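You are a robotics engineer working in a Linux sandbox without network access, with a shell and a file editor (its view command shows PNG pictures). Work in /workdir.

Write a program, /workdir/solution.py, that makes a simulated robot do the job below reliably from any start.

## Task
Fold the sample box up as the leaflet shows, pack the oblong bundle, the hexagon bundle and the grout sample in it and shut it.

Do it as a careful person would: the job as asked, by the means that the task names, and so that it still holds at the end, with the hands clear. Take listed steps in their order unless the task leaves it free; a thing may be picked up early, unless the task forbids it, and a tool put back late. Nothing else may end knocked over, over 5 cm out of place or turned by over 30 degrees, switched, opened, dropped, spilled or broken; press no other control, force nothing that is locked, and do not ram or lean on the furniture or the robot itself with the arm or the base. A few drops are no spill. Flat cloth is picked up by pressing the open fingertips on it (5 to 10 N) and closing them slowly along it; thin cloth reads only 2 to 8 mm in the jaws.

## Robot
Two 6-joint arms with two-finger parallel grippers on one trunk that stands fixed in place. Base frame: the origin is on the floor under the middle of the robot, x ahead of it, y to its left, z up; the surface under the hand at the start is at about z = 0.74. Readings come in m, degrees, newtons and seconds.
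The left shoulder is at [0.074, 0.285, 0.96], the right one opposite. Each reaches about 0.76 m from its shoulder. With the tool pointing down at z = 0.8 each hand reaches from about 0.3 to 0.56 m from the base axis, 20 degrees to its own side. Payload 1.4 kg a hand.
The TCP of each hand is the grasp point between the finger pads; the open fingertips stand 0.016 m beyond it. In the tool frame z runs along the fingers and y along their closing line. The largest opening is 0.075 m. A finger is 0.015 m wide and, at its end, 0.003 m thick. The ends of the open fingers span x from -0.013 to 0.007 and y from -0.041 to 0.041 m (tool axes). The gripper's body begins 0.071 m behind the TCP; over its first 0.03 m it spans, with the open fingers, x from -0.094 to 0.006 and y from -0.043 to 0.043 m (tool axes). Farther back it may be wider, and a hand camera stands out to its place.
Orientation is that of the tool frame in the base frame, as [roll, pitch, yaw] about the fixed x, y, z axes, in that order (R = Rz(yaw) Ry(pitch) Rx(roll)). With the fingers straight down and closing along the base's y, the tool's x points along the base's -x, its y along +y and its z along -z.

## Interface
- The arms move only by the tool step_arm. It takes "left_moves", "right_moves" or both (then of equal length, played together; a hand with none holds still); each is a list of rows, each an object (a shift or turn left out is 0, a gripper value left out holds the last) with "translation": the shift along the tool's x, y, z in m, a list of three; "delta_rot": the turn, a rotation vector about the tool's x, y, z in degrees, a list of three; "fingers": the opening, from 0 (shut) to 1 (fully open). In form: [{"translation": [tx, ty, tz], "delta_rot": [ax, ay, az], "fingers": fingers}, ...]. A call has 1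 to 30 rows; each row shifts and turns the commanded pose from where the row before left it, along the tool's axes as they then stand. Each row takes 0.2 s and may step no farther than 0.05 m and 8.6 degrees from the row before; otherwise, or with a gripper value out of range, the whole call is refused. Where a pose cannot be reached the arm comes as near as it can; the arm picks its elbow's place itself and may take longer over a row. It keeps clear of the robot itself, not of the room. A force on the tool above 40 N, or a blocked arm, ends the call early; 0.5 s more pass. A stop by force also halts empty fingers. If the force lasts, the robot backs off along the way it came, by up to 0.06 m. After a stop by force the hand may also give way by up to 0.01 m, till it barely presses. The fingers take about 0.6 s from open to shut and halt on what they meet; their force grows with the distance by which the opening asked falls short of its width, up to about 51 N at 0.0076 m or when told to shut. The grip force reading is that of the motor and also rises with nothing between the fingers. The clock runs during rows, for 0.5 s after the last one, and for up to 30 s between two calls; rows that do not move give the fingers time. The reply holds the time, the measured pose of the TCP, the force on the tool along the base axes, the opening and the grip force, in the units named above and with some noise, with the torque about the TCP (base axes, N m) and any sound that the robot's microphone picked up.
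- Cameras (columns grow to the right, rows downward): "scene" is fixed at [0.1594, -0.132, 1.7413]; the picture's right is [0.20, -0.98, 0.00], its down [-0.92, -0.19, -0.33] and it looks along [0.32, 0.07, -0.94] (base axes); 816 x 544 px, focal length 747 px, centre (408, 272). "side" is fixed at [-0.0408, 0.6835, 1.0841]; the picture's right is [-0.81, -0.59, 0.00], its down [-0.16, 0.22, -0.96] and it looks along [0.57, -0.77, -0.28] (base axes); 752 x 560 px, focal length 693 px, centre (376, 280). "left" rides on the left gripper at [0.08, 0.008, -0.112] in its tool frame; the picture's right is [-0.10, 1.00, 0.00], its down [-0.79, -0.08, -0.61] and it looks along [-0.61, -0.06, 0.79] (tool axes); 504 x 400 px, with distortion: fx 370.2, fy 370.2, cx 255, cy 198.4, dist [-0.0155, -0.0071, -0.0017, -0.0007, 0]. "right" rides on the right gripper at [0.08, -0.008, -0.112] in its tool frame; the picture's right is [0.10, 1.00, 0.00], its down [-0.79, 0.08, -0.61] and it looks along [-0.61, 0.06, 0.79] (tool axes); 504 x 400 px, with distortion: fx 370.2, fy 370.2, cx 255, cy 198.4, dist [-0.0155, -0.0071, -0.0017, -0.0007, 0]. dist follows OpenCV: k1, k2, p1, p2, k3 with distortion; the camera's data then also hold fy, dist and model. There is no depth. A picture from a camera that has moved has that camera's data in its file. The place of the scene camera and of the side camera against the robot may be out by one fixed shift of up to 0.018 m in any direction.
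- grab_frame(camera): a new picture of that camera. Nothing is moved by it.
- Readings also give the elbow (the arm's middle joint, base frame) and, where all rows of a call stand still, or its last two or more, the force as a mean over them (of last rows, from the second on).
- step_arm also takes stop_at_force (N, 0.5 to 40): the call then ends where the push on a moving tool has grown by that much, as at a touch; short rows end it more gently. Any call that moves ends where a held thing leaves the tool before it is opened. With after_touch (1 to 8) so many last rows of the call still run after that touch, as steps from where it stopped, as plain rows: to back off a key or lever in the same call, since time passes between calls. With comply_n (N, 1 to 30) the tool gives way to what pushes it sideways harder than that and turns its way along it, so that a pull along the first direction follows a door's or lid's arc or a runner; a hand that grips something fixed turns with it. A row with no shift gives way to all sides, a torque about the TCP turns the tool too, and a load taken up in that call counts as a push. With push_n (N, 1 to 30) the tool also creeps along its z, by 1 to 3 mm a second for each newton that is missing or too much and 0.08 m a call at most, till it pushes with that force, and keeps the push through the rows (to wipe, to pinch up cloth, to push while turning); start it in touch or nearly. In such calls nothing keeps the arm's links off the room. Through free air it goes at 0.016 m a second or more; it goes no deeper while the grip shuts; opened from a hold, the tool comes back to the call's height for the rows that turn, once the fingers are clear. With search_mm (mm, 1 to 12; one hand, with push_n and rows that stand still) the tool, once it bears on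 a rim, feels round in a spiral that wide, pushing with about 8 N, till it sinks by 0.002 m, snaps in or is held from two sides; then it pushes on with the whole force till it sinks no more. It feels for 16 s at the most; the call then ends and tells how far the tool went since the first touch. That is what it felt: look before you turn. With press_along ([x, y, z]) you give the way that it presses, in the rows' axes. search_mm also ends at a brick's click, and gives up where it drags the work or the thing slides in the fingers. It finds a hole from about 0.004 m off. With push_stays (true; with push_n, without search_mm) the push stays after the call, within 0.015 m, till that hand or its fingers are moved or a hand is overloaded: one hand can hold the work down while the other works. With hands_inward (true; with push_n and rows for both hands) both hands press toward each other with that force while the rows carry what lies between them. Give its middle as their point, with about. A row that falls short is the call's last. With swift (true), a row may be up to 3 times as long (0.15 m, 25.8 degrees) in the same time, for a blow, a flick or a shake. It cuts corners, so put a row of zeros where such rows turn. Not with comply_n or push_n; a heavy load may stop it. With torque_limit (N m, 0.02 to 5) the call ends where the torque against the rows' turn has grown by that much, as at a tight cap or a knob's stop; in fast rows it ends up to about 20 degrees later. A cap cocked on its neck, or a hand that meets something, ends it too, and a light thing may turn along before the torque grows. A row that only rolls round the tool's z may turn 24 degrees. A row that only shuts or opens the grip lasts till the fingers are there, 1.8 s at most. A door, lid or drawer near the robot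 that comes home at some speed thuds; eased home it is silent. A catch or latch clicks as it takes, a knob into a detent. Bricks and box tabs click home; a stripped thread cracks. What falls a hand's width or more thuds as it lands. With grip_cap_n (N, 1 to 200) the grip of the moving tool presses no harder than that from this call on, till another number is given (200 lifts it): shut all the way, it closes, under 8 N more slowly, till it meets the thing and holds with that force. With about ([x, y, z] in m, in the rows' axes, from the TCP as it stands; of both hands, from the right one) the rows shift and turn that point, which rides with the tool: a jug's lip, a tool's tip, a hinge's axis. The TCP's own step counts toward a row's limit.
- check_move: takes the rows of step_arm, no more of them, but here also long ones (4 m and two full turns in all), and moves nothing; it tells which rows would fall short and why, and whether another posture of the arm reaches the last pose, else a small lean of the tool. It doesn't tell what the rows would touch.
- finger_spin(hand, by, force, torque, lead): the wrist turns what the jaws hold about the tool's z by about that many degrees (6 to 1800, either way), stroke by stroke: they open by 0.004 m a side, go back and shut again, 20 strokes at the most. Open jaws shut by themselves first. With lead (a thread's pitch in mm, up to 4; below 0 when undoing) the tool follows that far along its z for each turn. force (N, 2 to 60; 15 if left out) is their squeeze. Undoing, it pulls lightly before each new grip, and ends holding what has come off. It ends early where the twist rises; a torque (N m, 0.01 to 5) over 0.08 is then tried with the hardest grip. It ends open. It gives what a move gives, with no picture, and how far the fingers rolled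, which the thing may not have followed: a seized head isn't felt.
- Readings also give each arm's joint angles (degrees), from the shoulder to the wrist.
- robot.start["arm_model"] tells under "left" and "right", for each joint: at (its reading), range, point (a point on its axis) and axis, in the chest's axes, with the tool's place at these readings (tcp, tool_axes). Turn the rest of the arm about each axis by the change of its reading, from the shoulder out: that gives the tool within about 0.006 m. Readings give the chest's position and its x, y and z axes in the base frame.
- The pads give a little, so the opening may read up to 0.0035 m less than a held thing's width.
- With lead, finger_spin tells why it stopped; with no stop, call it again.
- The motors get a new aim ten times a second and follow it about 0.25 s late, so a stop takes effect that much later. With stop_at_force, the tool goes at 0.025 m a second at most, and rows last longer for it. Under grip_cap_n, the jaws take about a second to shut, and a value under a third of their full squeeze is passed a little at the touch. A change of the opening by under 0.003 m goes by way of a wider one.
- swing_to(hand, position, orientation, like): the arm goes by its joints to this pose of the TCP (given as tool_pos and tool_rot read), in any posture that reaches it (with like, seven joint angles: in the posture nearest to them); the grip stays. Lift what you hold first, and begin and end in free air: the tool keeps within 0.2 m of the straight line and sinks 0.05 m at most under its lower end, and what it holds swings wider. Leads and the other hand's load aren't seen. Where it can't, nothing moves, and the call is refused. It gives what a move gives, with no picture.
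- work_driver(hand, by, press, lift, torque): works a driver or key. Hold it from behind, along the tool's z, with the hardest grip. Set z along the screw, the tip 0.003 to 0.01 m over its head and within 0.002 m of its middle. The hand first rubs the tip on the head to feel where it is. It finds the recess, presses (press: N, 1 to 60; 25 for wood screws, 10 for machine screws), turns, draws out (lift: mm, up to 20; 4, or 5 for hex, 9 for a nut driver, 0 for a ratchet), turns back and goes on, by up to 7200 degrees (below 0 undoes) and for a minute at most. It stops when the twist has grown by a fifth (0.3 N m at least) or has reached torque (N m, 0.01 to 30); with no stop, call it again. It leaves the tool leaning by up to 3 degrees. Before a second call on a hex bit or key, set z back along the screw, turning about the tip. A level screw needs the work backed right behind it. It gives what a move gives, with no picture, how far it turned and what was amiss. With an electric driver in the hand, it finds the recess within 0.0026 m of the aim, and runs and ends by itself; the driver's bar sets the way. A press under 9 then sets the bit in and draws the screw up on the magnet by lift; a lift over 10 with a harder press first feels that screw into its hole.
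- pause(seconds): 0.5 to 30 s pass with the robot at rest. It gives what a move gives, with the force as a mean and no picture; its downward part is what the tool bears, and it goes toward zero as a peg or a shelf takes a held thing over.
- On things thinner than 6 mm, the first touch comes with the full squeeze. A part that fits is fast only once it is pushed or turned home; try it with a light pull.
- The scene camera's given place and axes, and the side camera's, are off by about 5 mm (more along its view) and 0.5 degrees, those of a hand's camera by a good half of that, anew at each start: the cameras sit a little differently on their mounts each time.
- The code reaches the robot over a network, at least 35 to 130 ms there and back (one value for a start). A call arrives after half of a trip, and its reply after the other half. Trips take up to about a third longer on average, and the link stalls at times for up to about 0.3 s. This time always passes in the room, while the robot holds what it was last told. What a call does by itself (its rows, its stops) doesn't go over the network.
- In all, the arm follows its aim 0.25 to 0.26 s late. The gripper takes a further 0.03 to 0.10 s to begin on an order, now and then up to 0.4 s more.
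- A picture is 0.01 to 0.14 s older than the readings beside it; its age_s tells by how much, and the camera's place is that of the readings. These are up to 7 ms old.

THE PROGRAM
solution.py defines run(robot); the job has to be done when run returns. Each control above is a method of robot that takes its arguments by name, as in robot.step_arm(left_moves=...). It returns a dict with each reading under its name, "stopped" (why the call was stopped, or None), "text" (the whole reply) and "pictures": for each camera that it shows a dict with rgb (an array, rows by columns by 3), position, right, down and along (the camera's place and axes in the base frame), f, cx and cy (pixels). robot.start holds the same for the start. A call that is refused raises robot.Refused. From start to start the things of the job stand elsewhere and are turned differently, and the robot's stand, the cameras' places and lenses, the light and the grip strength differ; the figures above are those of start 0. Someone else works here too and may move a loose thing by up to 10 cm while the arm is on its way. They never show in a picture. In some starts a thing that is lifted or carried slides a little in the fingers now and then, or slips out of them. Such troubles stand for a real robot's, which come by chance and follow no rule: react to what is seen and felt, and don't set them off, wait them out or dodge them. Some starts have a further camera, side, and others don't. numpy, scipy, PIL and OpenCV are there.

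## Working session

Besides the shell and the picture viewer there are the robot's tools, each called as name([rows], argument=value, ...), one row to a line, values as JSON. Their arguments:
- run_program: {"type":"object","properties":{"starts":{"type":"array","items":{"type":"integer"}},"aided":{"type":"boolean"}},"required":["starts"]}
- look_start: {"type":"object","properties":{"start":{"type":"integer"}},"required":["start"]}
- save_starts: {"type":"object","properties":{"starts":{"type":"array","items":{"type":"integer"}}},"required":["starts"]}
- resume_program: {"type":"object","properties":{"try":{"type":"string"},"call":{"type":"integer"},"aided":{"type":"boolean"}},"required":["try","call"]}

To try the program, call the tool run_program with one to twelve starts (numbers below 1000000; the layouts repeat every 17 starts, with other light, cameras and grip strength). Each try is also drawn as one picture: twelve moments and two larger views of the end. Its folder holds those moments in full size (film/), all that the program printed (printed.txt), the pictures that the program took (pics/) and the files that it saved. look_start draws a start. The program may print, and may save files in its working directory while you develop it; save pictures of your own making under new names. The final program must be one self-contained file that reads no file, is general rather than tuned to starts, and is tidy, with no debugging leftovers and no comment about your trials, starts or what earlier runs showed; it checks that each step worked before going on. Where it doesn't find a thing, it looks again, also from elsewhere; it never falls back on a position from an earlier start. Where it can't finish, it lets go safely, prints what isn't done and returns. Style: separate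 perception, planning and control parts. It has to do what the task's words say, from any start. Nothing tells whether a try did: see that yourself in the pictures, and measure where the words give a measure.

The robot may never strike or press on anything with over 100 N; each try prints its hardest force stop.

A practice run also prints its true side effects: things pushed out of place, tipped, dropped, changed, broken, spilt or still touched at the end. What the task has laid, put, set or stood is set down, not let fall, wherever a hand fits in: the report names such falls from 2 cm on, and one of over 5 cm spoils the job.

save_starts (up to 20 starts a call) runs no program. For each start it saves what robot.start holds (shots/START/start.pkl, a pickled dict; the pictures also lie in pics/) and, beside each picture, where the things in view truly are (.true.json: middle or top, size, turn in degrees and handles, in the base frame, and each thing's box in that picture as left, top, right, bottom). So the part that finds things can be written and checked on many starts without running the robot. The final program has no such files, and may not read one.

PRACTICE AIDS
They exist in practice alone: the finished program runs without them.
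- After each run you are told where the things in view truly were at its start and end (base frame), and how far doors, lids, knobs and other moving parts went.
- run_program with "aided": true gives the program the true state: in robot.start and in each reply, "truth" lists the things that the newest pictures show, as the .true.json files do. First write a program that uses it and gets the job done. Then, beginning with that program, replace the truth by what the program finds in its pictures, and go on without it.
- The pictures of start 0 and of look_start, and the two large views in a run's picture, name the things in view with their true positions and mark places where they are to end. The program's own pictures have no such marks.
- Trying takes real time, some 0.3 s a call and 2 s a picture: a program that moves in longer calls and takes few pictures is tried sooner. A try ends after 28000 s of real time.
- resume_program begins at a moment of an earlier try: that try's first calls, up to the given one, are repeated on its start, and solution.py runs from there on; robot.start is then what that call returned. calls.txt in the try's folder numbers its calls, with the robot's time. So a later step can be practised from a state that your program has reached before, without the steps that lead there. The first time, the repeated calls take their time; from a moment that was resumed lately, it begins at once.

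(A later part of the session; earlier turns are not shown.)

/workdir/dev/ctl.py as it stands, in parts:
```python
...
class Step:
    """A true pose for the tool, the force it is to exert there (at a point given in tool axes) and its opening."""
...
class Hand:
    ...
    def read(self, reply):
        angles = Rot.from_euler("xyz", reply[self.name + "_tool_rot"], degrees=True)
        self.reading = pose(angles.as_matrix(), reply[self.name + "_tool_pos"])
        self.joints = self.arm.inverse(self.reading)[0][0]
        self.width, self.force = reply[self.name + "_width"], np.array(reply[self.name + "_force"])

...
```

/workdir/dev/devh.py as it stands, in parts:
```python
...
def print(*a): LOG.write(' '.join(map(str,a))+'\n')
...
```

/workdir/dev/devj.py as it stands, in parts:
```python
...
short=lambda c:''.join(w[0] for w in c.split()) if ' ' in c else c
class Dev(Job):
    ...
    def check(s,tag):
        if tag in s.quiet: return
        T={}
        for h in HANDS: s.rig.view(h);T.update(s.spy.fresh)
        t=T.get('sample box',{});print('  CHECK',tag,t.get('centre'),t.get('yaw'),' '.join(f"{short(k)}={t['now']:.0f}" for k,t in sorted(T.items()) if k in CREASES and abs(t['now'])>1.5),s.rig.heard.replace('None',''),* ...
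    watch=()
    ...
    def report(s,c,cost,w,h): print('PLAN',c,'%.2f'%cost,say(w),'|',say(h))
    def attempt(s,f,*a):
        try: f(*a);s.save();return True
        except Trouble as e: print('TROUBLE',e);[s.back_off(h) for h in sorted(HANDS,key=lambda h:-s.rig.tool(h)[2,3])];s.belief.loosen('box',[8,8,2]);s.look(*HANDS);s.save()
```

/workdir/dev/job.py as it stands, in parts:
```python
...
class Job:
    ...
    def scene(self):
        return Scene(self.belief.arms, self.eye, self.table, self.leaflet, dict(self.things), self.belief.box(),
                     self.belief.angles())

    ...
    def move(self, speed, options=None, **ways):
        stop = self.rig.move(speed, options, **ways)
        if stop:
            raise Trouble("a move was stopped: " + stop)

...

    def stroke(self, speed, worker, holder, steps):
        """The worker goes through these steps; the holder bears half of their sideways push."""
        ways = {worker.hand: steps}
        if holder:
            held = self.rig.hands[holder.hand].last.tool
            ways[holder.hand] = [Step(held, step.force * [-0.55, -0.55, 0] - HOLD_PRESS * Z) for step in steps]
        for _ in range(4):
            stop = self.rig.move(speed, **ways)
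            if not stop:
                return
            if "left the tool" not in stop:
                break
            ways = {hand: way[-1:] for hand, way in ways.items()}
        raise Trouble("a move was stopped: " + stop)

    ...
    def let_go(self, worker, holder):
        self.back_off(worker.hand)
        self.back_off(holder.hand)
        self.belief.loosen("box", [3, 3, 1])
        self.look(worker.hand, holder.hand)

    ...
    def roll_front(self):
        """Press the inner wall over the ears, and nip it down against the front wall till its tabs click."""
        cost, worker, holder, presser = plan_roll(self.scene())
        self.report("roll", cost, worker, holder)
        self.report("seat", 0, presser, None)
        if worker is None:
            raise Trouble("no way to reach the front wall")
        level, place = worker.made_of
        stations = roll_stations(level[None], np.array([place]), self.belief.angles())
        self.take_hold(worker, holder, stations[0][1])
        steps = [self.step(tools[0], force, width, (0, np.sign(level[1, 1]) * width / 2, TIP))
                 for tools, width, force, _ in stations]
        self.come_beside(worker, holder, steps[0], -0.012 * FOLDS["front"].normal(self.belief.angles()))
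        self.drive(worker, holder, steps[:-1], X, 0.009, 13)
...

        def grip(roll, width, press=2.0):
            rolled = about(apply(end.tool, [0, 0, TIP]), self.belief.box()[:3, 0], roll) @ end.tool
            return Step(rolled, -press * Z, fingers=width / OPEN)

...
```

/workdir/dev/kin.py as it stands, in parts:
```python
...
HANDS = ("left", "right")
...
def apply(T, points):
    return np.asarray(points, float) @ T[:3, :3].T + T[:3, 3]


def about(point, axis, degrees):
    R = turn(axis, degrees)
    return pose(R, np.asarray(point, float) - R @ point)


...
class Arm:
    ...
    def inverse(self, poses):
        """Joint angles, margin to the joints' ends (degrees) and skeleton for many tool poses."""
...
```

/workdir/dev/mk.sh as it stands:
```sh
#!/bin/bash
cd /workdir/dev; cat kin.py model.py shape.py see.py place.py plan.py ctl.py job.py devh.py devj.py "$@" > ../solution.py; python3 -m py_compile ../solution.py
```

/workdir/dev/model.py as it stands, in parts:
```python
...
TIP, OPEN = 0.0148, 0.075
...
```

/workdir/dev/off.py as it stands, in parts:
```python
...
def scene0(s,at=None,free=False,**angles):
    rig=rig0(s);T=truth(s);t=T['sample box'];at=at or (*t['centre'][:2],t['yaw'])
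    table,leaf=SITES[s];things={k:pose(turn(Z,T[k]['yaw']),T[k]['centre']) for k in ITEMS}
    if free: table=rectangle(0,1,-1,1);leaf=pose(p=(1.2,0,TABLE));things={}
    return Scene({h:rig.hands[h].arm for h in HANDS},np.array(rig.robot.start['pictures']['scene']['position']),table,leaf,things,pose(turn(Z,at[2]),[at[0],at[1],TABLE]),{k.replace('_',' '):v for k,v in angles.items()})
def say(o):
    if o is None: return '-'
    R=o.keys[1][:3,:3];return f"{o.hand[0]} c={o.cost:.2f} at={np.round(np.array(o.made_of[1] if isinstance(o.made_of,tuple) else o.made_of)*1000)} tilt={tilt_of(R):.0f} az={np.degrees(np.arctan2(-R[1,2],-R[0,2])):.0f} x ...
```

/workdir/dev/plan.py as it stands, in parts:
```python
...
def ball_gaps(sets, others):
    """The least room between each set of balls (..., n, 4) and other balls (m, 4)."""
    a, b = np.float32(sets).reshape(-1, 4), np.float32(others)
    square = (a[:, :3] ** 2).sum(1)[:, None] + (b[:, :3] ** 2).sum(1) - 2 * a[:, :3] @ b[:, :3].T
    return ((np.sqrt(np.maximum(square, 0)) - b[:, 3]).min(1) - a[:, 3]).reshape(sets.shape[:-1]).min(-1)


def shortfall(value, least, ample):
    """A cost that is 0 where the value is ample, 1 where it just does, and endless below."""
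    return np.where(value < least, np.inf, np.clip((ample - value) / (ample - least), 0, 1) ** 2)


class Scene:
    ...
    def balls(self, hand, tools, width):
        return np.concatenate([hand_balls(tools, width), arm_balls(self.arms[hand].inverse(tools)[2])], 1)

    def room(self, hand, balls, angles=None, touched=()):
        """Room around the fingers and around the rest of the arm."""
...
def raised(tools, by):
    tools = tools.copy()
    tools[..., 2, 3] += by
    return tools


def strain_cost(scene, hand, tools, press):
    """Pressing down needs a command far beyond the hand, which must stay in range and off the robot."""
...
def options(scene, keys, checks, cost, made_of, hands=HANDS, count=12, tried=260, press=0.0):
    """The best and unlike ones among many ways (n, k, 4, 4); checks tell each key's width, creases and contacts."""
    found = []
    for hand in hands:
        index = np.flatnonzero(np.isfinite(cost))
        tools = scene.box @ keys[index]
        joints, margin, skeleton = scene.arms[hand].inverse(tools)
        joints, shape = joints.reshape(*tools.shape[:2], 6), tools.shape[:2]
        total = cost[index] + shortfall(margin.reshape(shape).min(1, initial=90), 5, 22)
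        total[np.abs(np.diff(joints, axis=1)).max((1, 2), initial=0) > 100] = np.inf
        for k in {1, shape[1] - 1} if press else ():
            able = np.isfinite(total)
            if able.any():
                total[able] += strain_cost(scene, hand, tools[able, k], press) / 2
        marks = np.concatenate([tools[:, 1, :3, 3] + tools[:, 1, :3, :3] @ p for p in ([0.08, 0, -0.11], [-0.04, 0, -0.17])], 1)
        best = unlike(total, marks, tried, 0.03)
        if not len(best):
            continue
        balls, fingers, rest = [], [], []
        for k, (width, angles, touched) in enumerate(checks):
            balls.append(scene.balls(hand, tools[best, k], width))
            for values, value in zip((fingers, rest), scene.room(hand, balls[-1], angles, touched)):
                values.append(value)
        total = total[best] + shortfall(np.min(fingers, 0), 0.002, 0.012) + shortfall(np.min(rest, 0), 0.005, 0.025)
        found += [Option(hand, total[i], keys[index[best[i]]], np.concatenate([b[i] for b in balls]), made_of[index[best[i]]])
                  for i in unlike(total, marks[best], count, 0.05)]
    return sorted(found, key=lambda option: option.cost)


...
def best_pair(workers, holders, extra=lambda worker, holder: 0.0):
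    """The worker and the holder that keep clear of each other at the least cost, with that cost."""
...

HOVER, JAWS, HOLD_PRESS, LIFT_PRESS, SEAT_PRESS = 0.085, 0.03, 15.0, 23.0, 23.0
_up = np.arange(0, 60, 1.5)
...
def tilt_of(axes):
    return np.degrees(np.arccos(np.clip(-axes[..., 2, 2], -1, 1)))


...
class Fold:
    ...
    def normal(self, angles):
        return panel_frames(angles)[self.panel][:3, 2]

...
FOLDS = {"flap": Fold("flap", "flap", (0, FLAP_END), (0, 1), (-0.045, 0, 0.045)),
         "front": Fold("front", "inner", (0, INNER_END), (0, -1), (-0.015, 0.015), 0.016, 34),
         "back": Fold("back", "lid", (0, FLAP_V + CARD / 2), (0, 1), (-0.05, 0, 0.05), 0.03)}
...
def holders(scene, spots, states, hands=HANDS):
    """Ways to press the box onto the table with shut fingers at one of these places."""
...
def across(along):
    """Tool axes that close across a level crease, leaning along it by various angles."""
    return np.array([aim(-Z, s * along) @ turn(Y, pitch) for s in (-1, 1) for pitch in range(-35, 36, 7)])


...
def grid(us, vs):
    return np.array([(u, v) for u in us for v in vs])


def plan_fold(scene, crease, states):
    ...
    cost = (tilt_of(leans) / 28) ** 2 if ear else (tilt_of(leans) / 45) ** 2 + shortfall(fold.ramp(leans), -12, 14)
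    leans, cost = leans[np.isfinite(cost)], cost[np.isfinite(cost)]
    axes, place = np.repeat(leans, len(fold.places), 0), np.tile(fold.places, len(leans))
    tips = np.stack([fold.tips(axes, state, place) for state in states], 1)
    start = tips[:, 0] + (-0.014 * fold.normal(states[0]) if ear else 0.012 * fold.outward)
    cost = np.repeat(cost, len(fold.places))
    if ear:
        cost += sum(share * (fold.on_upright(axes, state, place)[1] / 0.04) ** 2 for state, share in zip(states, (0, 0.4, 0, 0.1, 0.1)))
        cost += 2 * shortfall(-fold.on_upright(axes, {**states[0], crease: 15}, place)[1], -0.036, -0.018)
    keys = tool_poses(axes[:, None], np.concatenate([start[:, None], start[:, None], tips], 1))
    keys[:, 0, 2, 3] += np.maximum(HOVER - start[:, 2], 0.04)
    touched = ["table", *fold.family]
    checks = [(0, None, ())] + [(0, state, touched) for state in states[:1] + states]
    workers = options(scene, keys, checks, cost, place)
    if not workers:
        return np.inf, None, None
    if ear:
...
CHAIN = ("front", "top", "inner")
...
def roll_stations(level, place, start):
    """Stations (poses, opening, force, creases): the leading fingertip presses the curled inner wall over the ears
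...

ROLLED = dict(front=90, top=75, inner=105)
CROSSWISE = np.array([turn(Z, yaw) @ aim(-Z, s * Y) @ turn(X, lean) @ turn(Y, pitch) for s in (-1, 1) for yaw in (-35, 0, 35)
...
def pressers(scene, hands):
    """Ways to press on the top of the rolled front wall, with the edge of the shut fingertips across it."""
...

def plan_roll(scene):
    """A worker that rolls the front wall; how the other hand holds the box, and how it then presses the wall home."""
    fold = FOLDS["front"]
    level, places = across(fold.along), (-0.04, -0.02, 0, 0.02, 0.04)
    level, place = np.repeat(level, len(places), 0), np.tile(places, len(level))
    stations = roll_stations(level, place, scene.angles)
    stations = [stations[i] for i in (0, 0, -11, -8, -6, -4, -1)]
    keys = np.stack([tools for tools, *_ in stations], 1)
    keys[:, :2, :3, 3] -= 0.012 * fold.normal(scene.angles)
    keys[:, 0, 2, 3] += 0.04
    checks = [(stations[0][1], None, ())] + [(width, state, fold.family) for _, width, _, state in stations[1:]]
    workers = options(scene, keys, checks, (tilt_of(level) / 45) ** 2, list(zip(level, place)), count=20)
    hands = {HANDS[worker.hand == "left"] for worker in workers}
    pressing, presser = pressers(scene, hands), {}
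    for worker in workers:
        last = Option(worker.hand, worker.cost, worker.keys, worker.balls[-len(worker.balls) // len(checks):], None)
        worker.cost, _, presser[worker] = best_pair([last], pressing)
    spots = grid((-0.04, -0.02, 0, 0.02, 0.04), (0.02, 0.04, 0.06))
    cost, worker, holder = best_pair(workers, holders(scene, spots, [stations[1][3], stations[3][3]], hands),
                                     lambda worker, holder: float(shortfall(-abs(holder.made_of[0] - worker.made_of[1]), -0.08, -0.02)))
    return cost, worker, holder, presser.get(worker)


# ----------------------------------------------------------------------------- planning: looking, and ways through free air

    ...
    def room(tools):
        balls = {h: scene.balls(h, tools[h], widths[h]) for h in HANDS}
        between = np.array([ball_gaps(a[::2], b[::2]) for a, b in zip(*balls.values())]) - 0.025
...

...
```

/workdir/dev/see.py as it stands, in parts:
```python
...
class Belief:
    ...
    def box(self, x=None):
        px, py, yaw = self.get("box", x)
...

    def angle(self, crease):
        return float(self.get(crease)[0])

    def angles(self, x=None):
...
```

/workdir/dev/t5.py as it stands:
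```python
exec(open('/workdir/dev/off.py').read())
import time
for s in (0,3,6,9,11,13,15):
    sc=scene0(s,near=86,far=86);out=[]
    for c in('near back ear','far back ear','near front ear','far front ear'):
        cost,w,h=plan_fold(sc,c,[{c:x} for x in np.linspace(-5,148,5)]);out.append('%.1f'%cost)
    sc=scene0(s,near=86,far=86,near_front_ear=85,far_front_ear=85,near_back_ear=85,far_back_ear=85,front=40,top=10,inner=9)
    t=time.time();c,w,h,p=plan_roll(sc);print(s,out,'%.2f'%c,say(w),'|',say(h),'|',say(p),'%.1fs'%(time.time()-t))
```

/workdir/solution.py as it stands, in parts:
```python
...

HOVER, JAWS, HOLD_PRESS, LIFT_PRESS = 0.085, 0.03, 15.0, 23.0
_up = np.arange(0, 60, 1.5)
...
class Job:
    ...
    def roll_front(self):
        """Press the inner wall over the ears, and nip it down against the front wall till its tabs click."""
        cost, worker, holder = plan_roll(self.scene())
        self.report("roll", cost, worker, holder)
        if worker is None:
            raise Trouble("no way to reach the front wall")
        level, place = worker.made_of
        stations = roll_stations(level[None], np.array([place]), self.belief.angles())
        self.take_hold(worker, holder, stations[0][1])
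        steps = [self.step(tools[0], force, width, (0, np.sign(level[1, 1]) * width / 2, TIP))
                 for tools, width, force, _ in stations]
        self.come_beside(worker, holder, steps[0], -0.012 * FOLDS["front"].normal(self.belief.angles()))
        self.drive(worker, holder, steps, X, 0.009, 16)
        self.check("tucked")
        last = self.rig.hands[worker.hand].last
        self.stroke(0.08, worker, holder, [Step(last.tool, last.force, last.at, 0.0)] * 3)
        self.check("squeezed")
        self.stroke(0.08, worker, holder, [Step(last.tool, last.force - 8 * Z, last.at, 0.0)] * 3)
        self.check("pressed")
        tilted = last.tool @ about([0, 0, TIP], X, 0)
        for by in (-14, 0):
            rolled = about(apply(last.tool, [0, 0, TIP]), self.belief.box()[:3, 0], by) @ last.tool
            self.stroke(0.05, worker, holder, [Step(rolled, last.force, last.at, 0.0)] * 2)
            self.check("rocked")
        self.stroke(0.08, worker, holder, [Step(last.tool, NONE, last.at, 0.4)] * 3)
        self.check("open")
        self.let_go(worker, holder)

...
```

```bash
cd /workdir; cat > dev/t6.py <<'E'
exec(open('/workdir/dev/off.py').read())
for s,at in ((0,None),(0,(.36,0,0)),(0,(.38,0.05,10)),(6,None)):
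    sc=scene0(s,at,near=86,far=86,near_front_ear=85,far_front_ear=85,near_back_ear=85,far_back_ear=85,front=40,top=10,inner=9)
    P=pressers(sc,['left']);print(s,at,len(P),[say(p) for p in P[:2]])
    fold=FOLDS['front'];res=[]
    for lv in across(fold.along):
        for pl in(-.04,0,.04):
            T=sc.box@roll_stations(lv[None],np.array([pl]),sc.angles)[-1][0]
            m=sc.arms['right'].inverse(T)[1][0]
            if m<5: continue
            B=sc.balls('right',T,.009);r=min(x[0] for x in sc.room('right',B,ROLLED,fold.family))
            if r<.002 or not P: continue
            g=ball_gaps(np.array([p.balls[len(p.balls)//2:] for p in P]),B[0]);i=g.argmax()
            res.append((round(g[i]*1000),pl,round(float(np.degrees(np.arcsin(lv[0,2])))),round(lv[0,0]),say(P[i])))
    for r in sorted(res)[::-1][:5]: print('   ',r)
E
python3 dev/t6.py
```

```text
0 None 4 ['l c=0.86 at=[-70. -76.  58.] tilt=20 az=145 x=55', 'l c=0.93 at=[-70. -76.  58.] tilt=13 az=103 x=53']
    (-18, 0, 28, -1, 'l c=2.24 at=[-50. -76.  58.] tilt=41 az=166 x=84')
    (-20, 0, 7, -1, 'l c=2.24 at=[-50. -76.  58.] tilt=41 az=166 x=84')
    (-21, 0, 21, -1, 'l c=2.24 at=[-50. -76.  58.] tilt=41 az=166 x=84')
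    (-22, 0, 0, -1, 'l c=0.86 at=[-70. -76.  58.] tilt=20 az=145 x=55')
    (-24, 0, 14, -1, 'l c=2.24 at=[-50. -76.  58.] tilt=41 az=166 x=84')
0 (0.36, 0, 0) 25 ['l c=0.00 at=[-50. -76.  58.] tilt=0 az=-180 x=55', 'l c=0.01 at=[-70. -76.  58.] tilt=0 az=-180 x=90']
    (-3, 0, 0, -1, 'l c=0.85 at=[-50. -76.  58.] tilt=13 az=103 x=-127')
    (-5, 0, 7, -1, 'l c=0.85 at=[-50. -76.  58.] tilt=13 az=103 x=-127')
    (-12, 0, 14, -1, 'l c=0.85 at=[-50. -76.  58.] tilt=13 az=103 x=-127')
    (-15, 0, 28, -1, 'l c=1.06 at=[ 50. -76.  58.] tilt=9 az=55 x=-125')
    (-16, 0, 21, -1, 'l c=0.40 at=[-70. -76.  58.] tilt=20 az=-180 x=90')
0 (0.38, 0.05, 10) 35 ['l c=0.00 at=[-70. -76.  58.] tilt=0 az=-180 x=55', 'l c=0.00 at=[-70. -76.  58.] tilt=0 az=-180 x=90']
    (-8, 0, 14, -1, 'l c=1.53 at=[-50. -76.  58.] tilt=41 az=-159 x=119')
    (-8, 0, 0, -1, 'l c=0.97 at=[-50. -76.  58.] tilt=10 az=145 x=-125')
    (-10, 0, 28, -1, 'l c=0.65 at=[-70. -76.  58.] tilt=20 az=145 x=55')
    (-11, 0, 21, -1, 'l c=1.53 at=[-50. -76.  58.] tilt=41 az=-159 x=119')
    (-12, 0, 7, -1, 'l c=1.53 at=[-50. -76.  58.] tilt=41 az=-159 x=119')
6 None 32 ['l c=0.00 at=[-70. -76.  58.] tilt=0 az=-180 x=-125', 'l c=0.00 at=[-70. -76.  58.] tilt=0 az=-180 x=55']
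    (2, 0, 14, -1, 'l c=0.76 at=[-70. -76.  58.] tilt=31 az=-127 x=130')
    (-4, 0, 7, -1, 'l c=0.76 at=[-70. -76.  58.] tilt=31 az=-127 x=130')
    (-6, 0, 0, -1, 'l c=0.39 at=[-70. -76.  58.] tilt=13 az=103 x=-127')
    (-9, 0, 21, -1, 'l c=0.76 at=[-70. -76.  58.] tilt=31 az=-127 x=130')
    (-12, 0, 28, -1, 'l c=0.55 at=[-70. -76.  58.] tilt=20 az=-180 x=90')
```

```bash
cd /workdir; python3 - <<'E'
p=open('dev/plan.py').read()
a=p.index("ROLLED = dict(");b=p.index("# ----------------------------------------------------------------------------- planning: looking")
new='''def plan_roll(scene):
    """A worker that rolls the front wall, and a holder."""
    fold = FOLDS["front"]
    level, places = across(fold.along), (-0.015, 0, 0.015)
    level, place = np.repeat(level, len(places), 0), np.tile(places, len(level))
    stations = roll_stations(level, place, scene.angles)
    stations = [stations[i] for i in (0, 0, -11, -8, -6, -4, -1)]
    keys = np.stack([tools for tools, *_ in stations], 1)
    keys[:, :2, :3, 3] -= 0.012 * fold.normal(scene.angles)
    keys[:, 0, 2, 3] += 0.04
    touched = [*fold.family, "near front ear", "far front ear"]
    checks = [(stations[0][1], None, ())] + [(width, state, touched) for _, width, _, state in stations[1:]]
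    workers = options(scene, keys, checks, (tilt_of(level) / 45) ** 2, list(zip(level, place)), press=LIFT_PRESS)
    spots = grid((-0.04, -0.02, 0, 0.02, 0.04), (0.02, 0.04, 0.06))
    held = holders(scene, spots, [stations[1][3], stations[3][3]], {HANDS[worker.hand == "left"] for worker in workers})
    return best_pair(workers, held, lambda worker, holder: float(shortfall(-abs(holder.made_of[0] - worker.made_of[1]), -0.08, -0.02)))


'''
p=p[:a]+new+p[b:]
p=p.replace("HOVER, JAWS, HOLD_PRESS, LIFT_PRESS, SEAT_PRESS = 0.085, 0.03, 15.0, 23.0, 23.0","HOVER, JAWS, HOLD_PRESS, LIFT_PRESS = 0.085, 0.03, 15.0, 23.0")
p=p.replace("for k in {1, shape[1] - 1} if press else ():","for k in (shape[1] - 1,) if press else ():").replace("strain_cost(scene, hand, tools[able, k], press) / 2","strain_cost(scene, hand, tools[able, k], press)")
p=p.replace("-0.036, -0.018)","-0.044, -0.018)")
open('dev/plan.py','w').write(p)
j=open('dev/job.py').read()
j=j.replace("cost, worker, holder, presser = plan_roll","cost, worker, holder = plan_roll").replace('''        self.report("seat", 0, presser, None)\n''','')
a=j.index("        def grip(roll, width, press=2.0)")
j=j[:a]+'''        def grip(roll, width, press=2.0, up=0.0):
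            rolled = about(apply(end.tool, [0, 0, TIP]), self.belief.box()[:3, 0], roll) @ end.tool
            return Step(raised(rolled, up), -press * Z, fingers=width / OPEN)

        self.stroke(0.08, worker, holder, [grip(0, 0)] * 3)
        self.check("squeezed")
        for _ in range(3):
            if hand.width < 0.0105:
                break
            self.stroke(0.05, worker, holder, [grip(-14, 0), grip(2, 0, 0), grip(2, 0, 0)])
            self.check("rocked")
        for cap, press in ((10, 18), (15, 25)):
            self.stroke(0.05, worker, holder, [grip(0, 0.012, 0)] * 4 + [grip(0, 0.012, -2, 0.016)] * 2)
            self.check("loose")
            self.stroke(0.05, worker, holder, [grip(0, 0, 0, 0.016)] * 7, {"grip_cap_n": cap})
            self.check("capped")
            self.stroke(0.05, worker, holder, [grip(0, 0, press)] * 3)
            self.check("wiped")
        self.stroke(0.08, worker, holder, [grip(0, 0.03, 0)] * 4, {"grip_cap_n": 200})
        self.check("open")
        self.let_go(worker, holder)
'''
j=j.replace("def stroke(self, speed, worker, holder, steps):","def stroke(self, speed, worker, holder, steps, options=None):").replace("stop = self.rig.move(speed, **ways)","stop = self.rig.move(speed, options, **ways)")
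open('dev/job.py','w').write(j)
d=open('dev/devj.py').read()
d=d.replace("""f'{h[0]}: w={1000*s.rig.hands[h].width:.1f} miss""","""f'{h[0]}: w={1000*s.rig.hands[h].width:.1f} g={s.spy.r[h+"_finger_force"]} miss""")
open('dev/devj.py','w').write(d)
E
sed -i 's/c,w,h,p=plan_roll(sc)/c,w,h=plan_roll(sc)/; s/,.|.,say(p),/,/' dev/t5.py; python3 dev/t5.py
cat > dev/e15.py <<'E'
def run(robot):
    j=Dev(robot)
    for c in ('near','far'):
        j.attempt(j.fold,c,160,10)
        if j.belief.angle(c)<75: j.attempt(j.fold,c,160,10)
        print('REST',{short(k):round(v) for k,v in j.belief.angles().items() if abs(v)>2})
    for c in ('near front ear','far front ear'):
        for k in range(3):
            if j.belief.angle(c.split()[0])>60 and j.belief.angle(c)<65: j.attempt(j.fold,c,148,2)
    print('BEFORE ROLL',j.spy.n,{short(k):round(v) for k,v in j.belief.angles().items() if abs(v)>2})
    if min(j.belief.angle(c) for c in('near front ear','far front ear'))>65:
        j.attempt(j.fold,'front',72,0)
        j.watch=CHAIN+('near','near front ear','far','far front ear')
        j.attempt(j.roll_front) or j.attempt(j.roll_front)
E
dev/mk.sh e15.py
```

```text
0 ['4.8', '1.8', '1.8', 'inf'] 0.84 r c=0.03 at=-15.0 tilt=23 az=-108 x=177 | l c=0.81 at=[-20.  60.   3.] tilt=12 az=180 x=-149 0.5s
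3 ['4.2', '2.1', '2.2', 'inf'] 1.06 r c=0.36 at=-15.0 tilt=26 az=-124 x=175 | l c=0.70 at=[-20.  60.   3.] tilt=24 az=60 x=-120 0.5s
6 ['1.7', 'inf', '3.9', '1.9'] 0.53 r c=0.02 at=-15.0 tilt=22 az=-90 x=180 | l c=0.50 at=[ 0. 60.  3.] tilt=24 az=90 x=-125 0.6s
9 ['3.9', '3.3', '1.9', 'inf'] 0.73 r c=0.02 at=-15.0 tilt=22 az=-90 x=180 | l c=0.70 at=[-20.  60.   3.] tilt=24 az=60 x=-120 0.5s
11 ['4.1', '2.7', '1.8', 'inf'] 0.79 r c=0.09 at=-15.0 tilt=23 az=-108 x=177 | l c=0.70 at=[-20.  60.   3.] tilt=24 az=60 x=-120 0.5s
13 ['3.2', '2.6', '1.9', 'inf'] 0.64 r c=0.02 at=-15.0 tilt=23 az=-108 x=177 | l c=0.61 at=[ 0. 60.  3.] tilt=24 az=90 x=-125 0.5s
15 ['inf', '1.8', '3.0', '5.9'] 0.99 r c=0.02 at=15.0 tilt=22 az=-90 x=180 | l c=0.97 at=[ 0. 60.  3.] tilt=12 az=150 x=-149 0.5s
```

```bash
cd /workdir; ls; ls dev; wc -l dev/*.py; cat dev/mk.sh; ls runs | tail -8
```

```text
__pycache__
dev
pics
runs
shots
solution.py
start0
an1.py
an2.py
an3.py
calls.py
ctl.py
devh.py
devj.py
e1.py
e10.py
e11.py
e12.py
e13.py
e14.py
e15.py
e2.py
e3.py
e4.py
e5.py
e6.py
e7.py
e8.py
e9.py
exp_base.py
fing.py
fit0.py
job.py
kin.py
mk.sh
model.py
mont.py
off.py
place.py
plan.py
see.py
shape.py
sites.pkl
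t1.py
t2.py
t3.py
t4.py
t5.py
t6.py
util.py
    20 dev/an1.py
    42 dev/an2.py
    17 dev/an3.py
    13 dev/calls.py
   178 dev/ctl.py
    69 dev/devh.py
    47 dev/devj.py
    21 dev/e1.py
    13 dev/e10.py
    22 dev/e11.py
    10 dev/e12.py
    14 dev/e13.py
     9 dev/e14.py
    14 dev/e15.py
    30 dev/e2.py
    25 dev/e3.py
    23 dev/e4.py
    27 dev/e5.py
    52 dev/e6.py
    44 dev/e7.py
    42 dev/e8.py
    44 dev/e9.py
    65 dev/exp_base.py
    66 dev/fing.py
    56 dev/fit0.py
   300 dev/job.py
   151 dev/kin.py
    82 dev/model.py
    10 dev/mont.py
    20 dev/off.py
    42 dev/place.py
   497 dev/plan.py
   396 dev/see.py
    33 dev/shape.py
    12 dev/t1.py
    11 dev/t2.py
    10 dev/t3.py
    11 dev/t4.py
     8 dev/t5.py
    15 dev/t6.py
    24 dev/util.py
  2585 total
#!/bin/bash
cd /workdir/dev; cat kin.py model.py shape.py see.py place.py plan.py ctl.py job.py devh.py devj.py "$@" > ../solution.py; python3 -m py_compile ../solution.py
026_start0
027_start17
028_start0
028_start17
028_start6
029_start0
029_start17
029_start34
```

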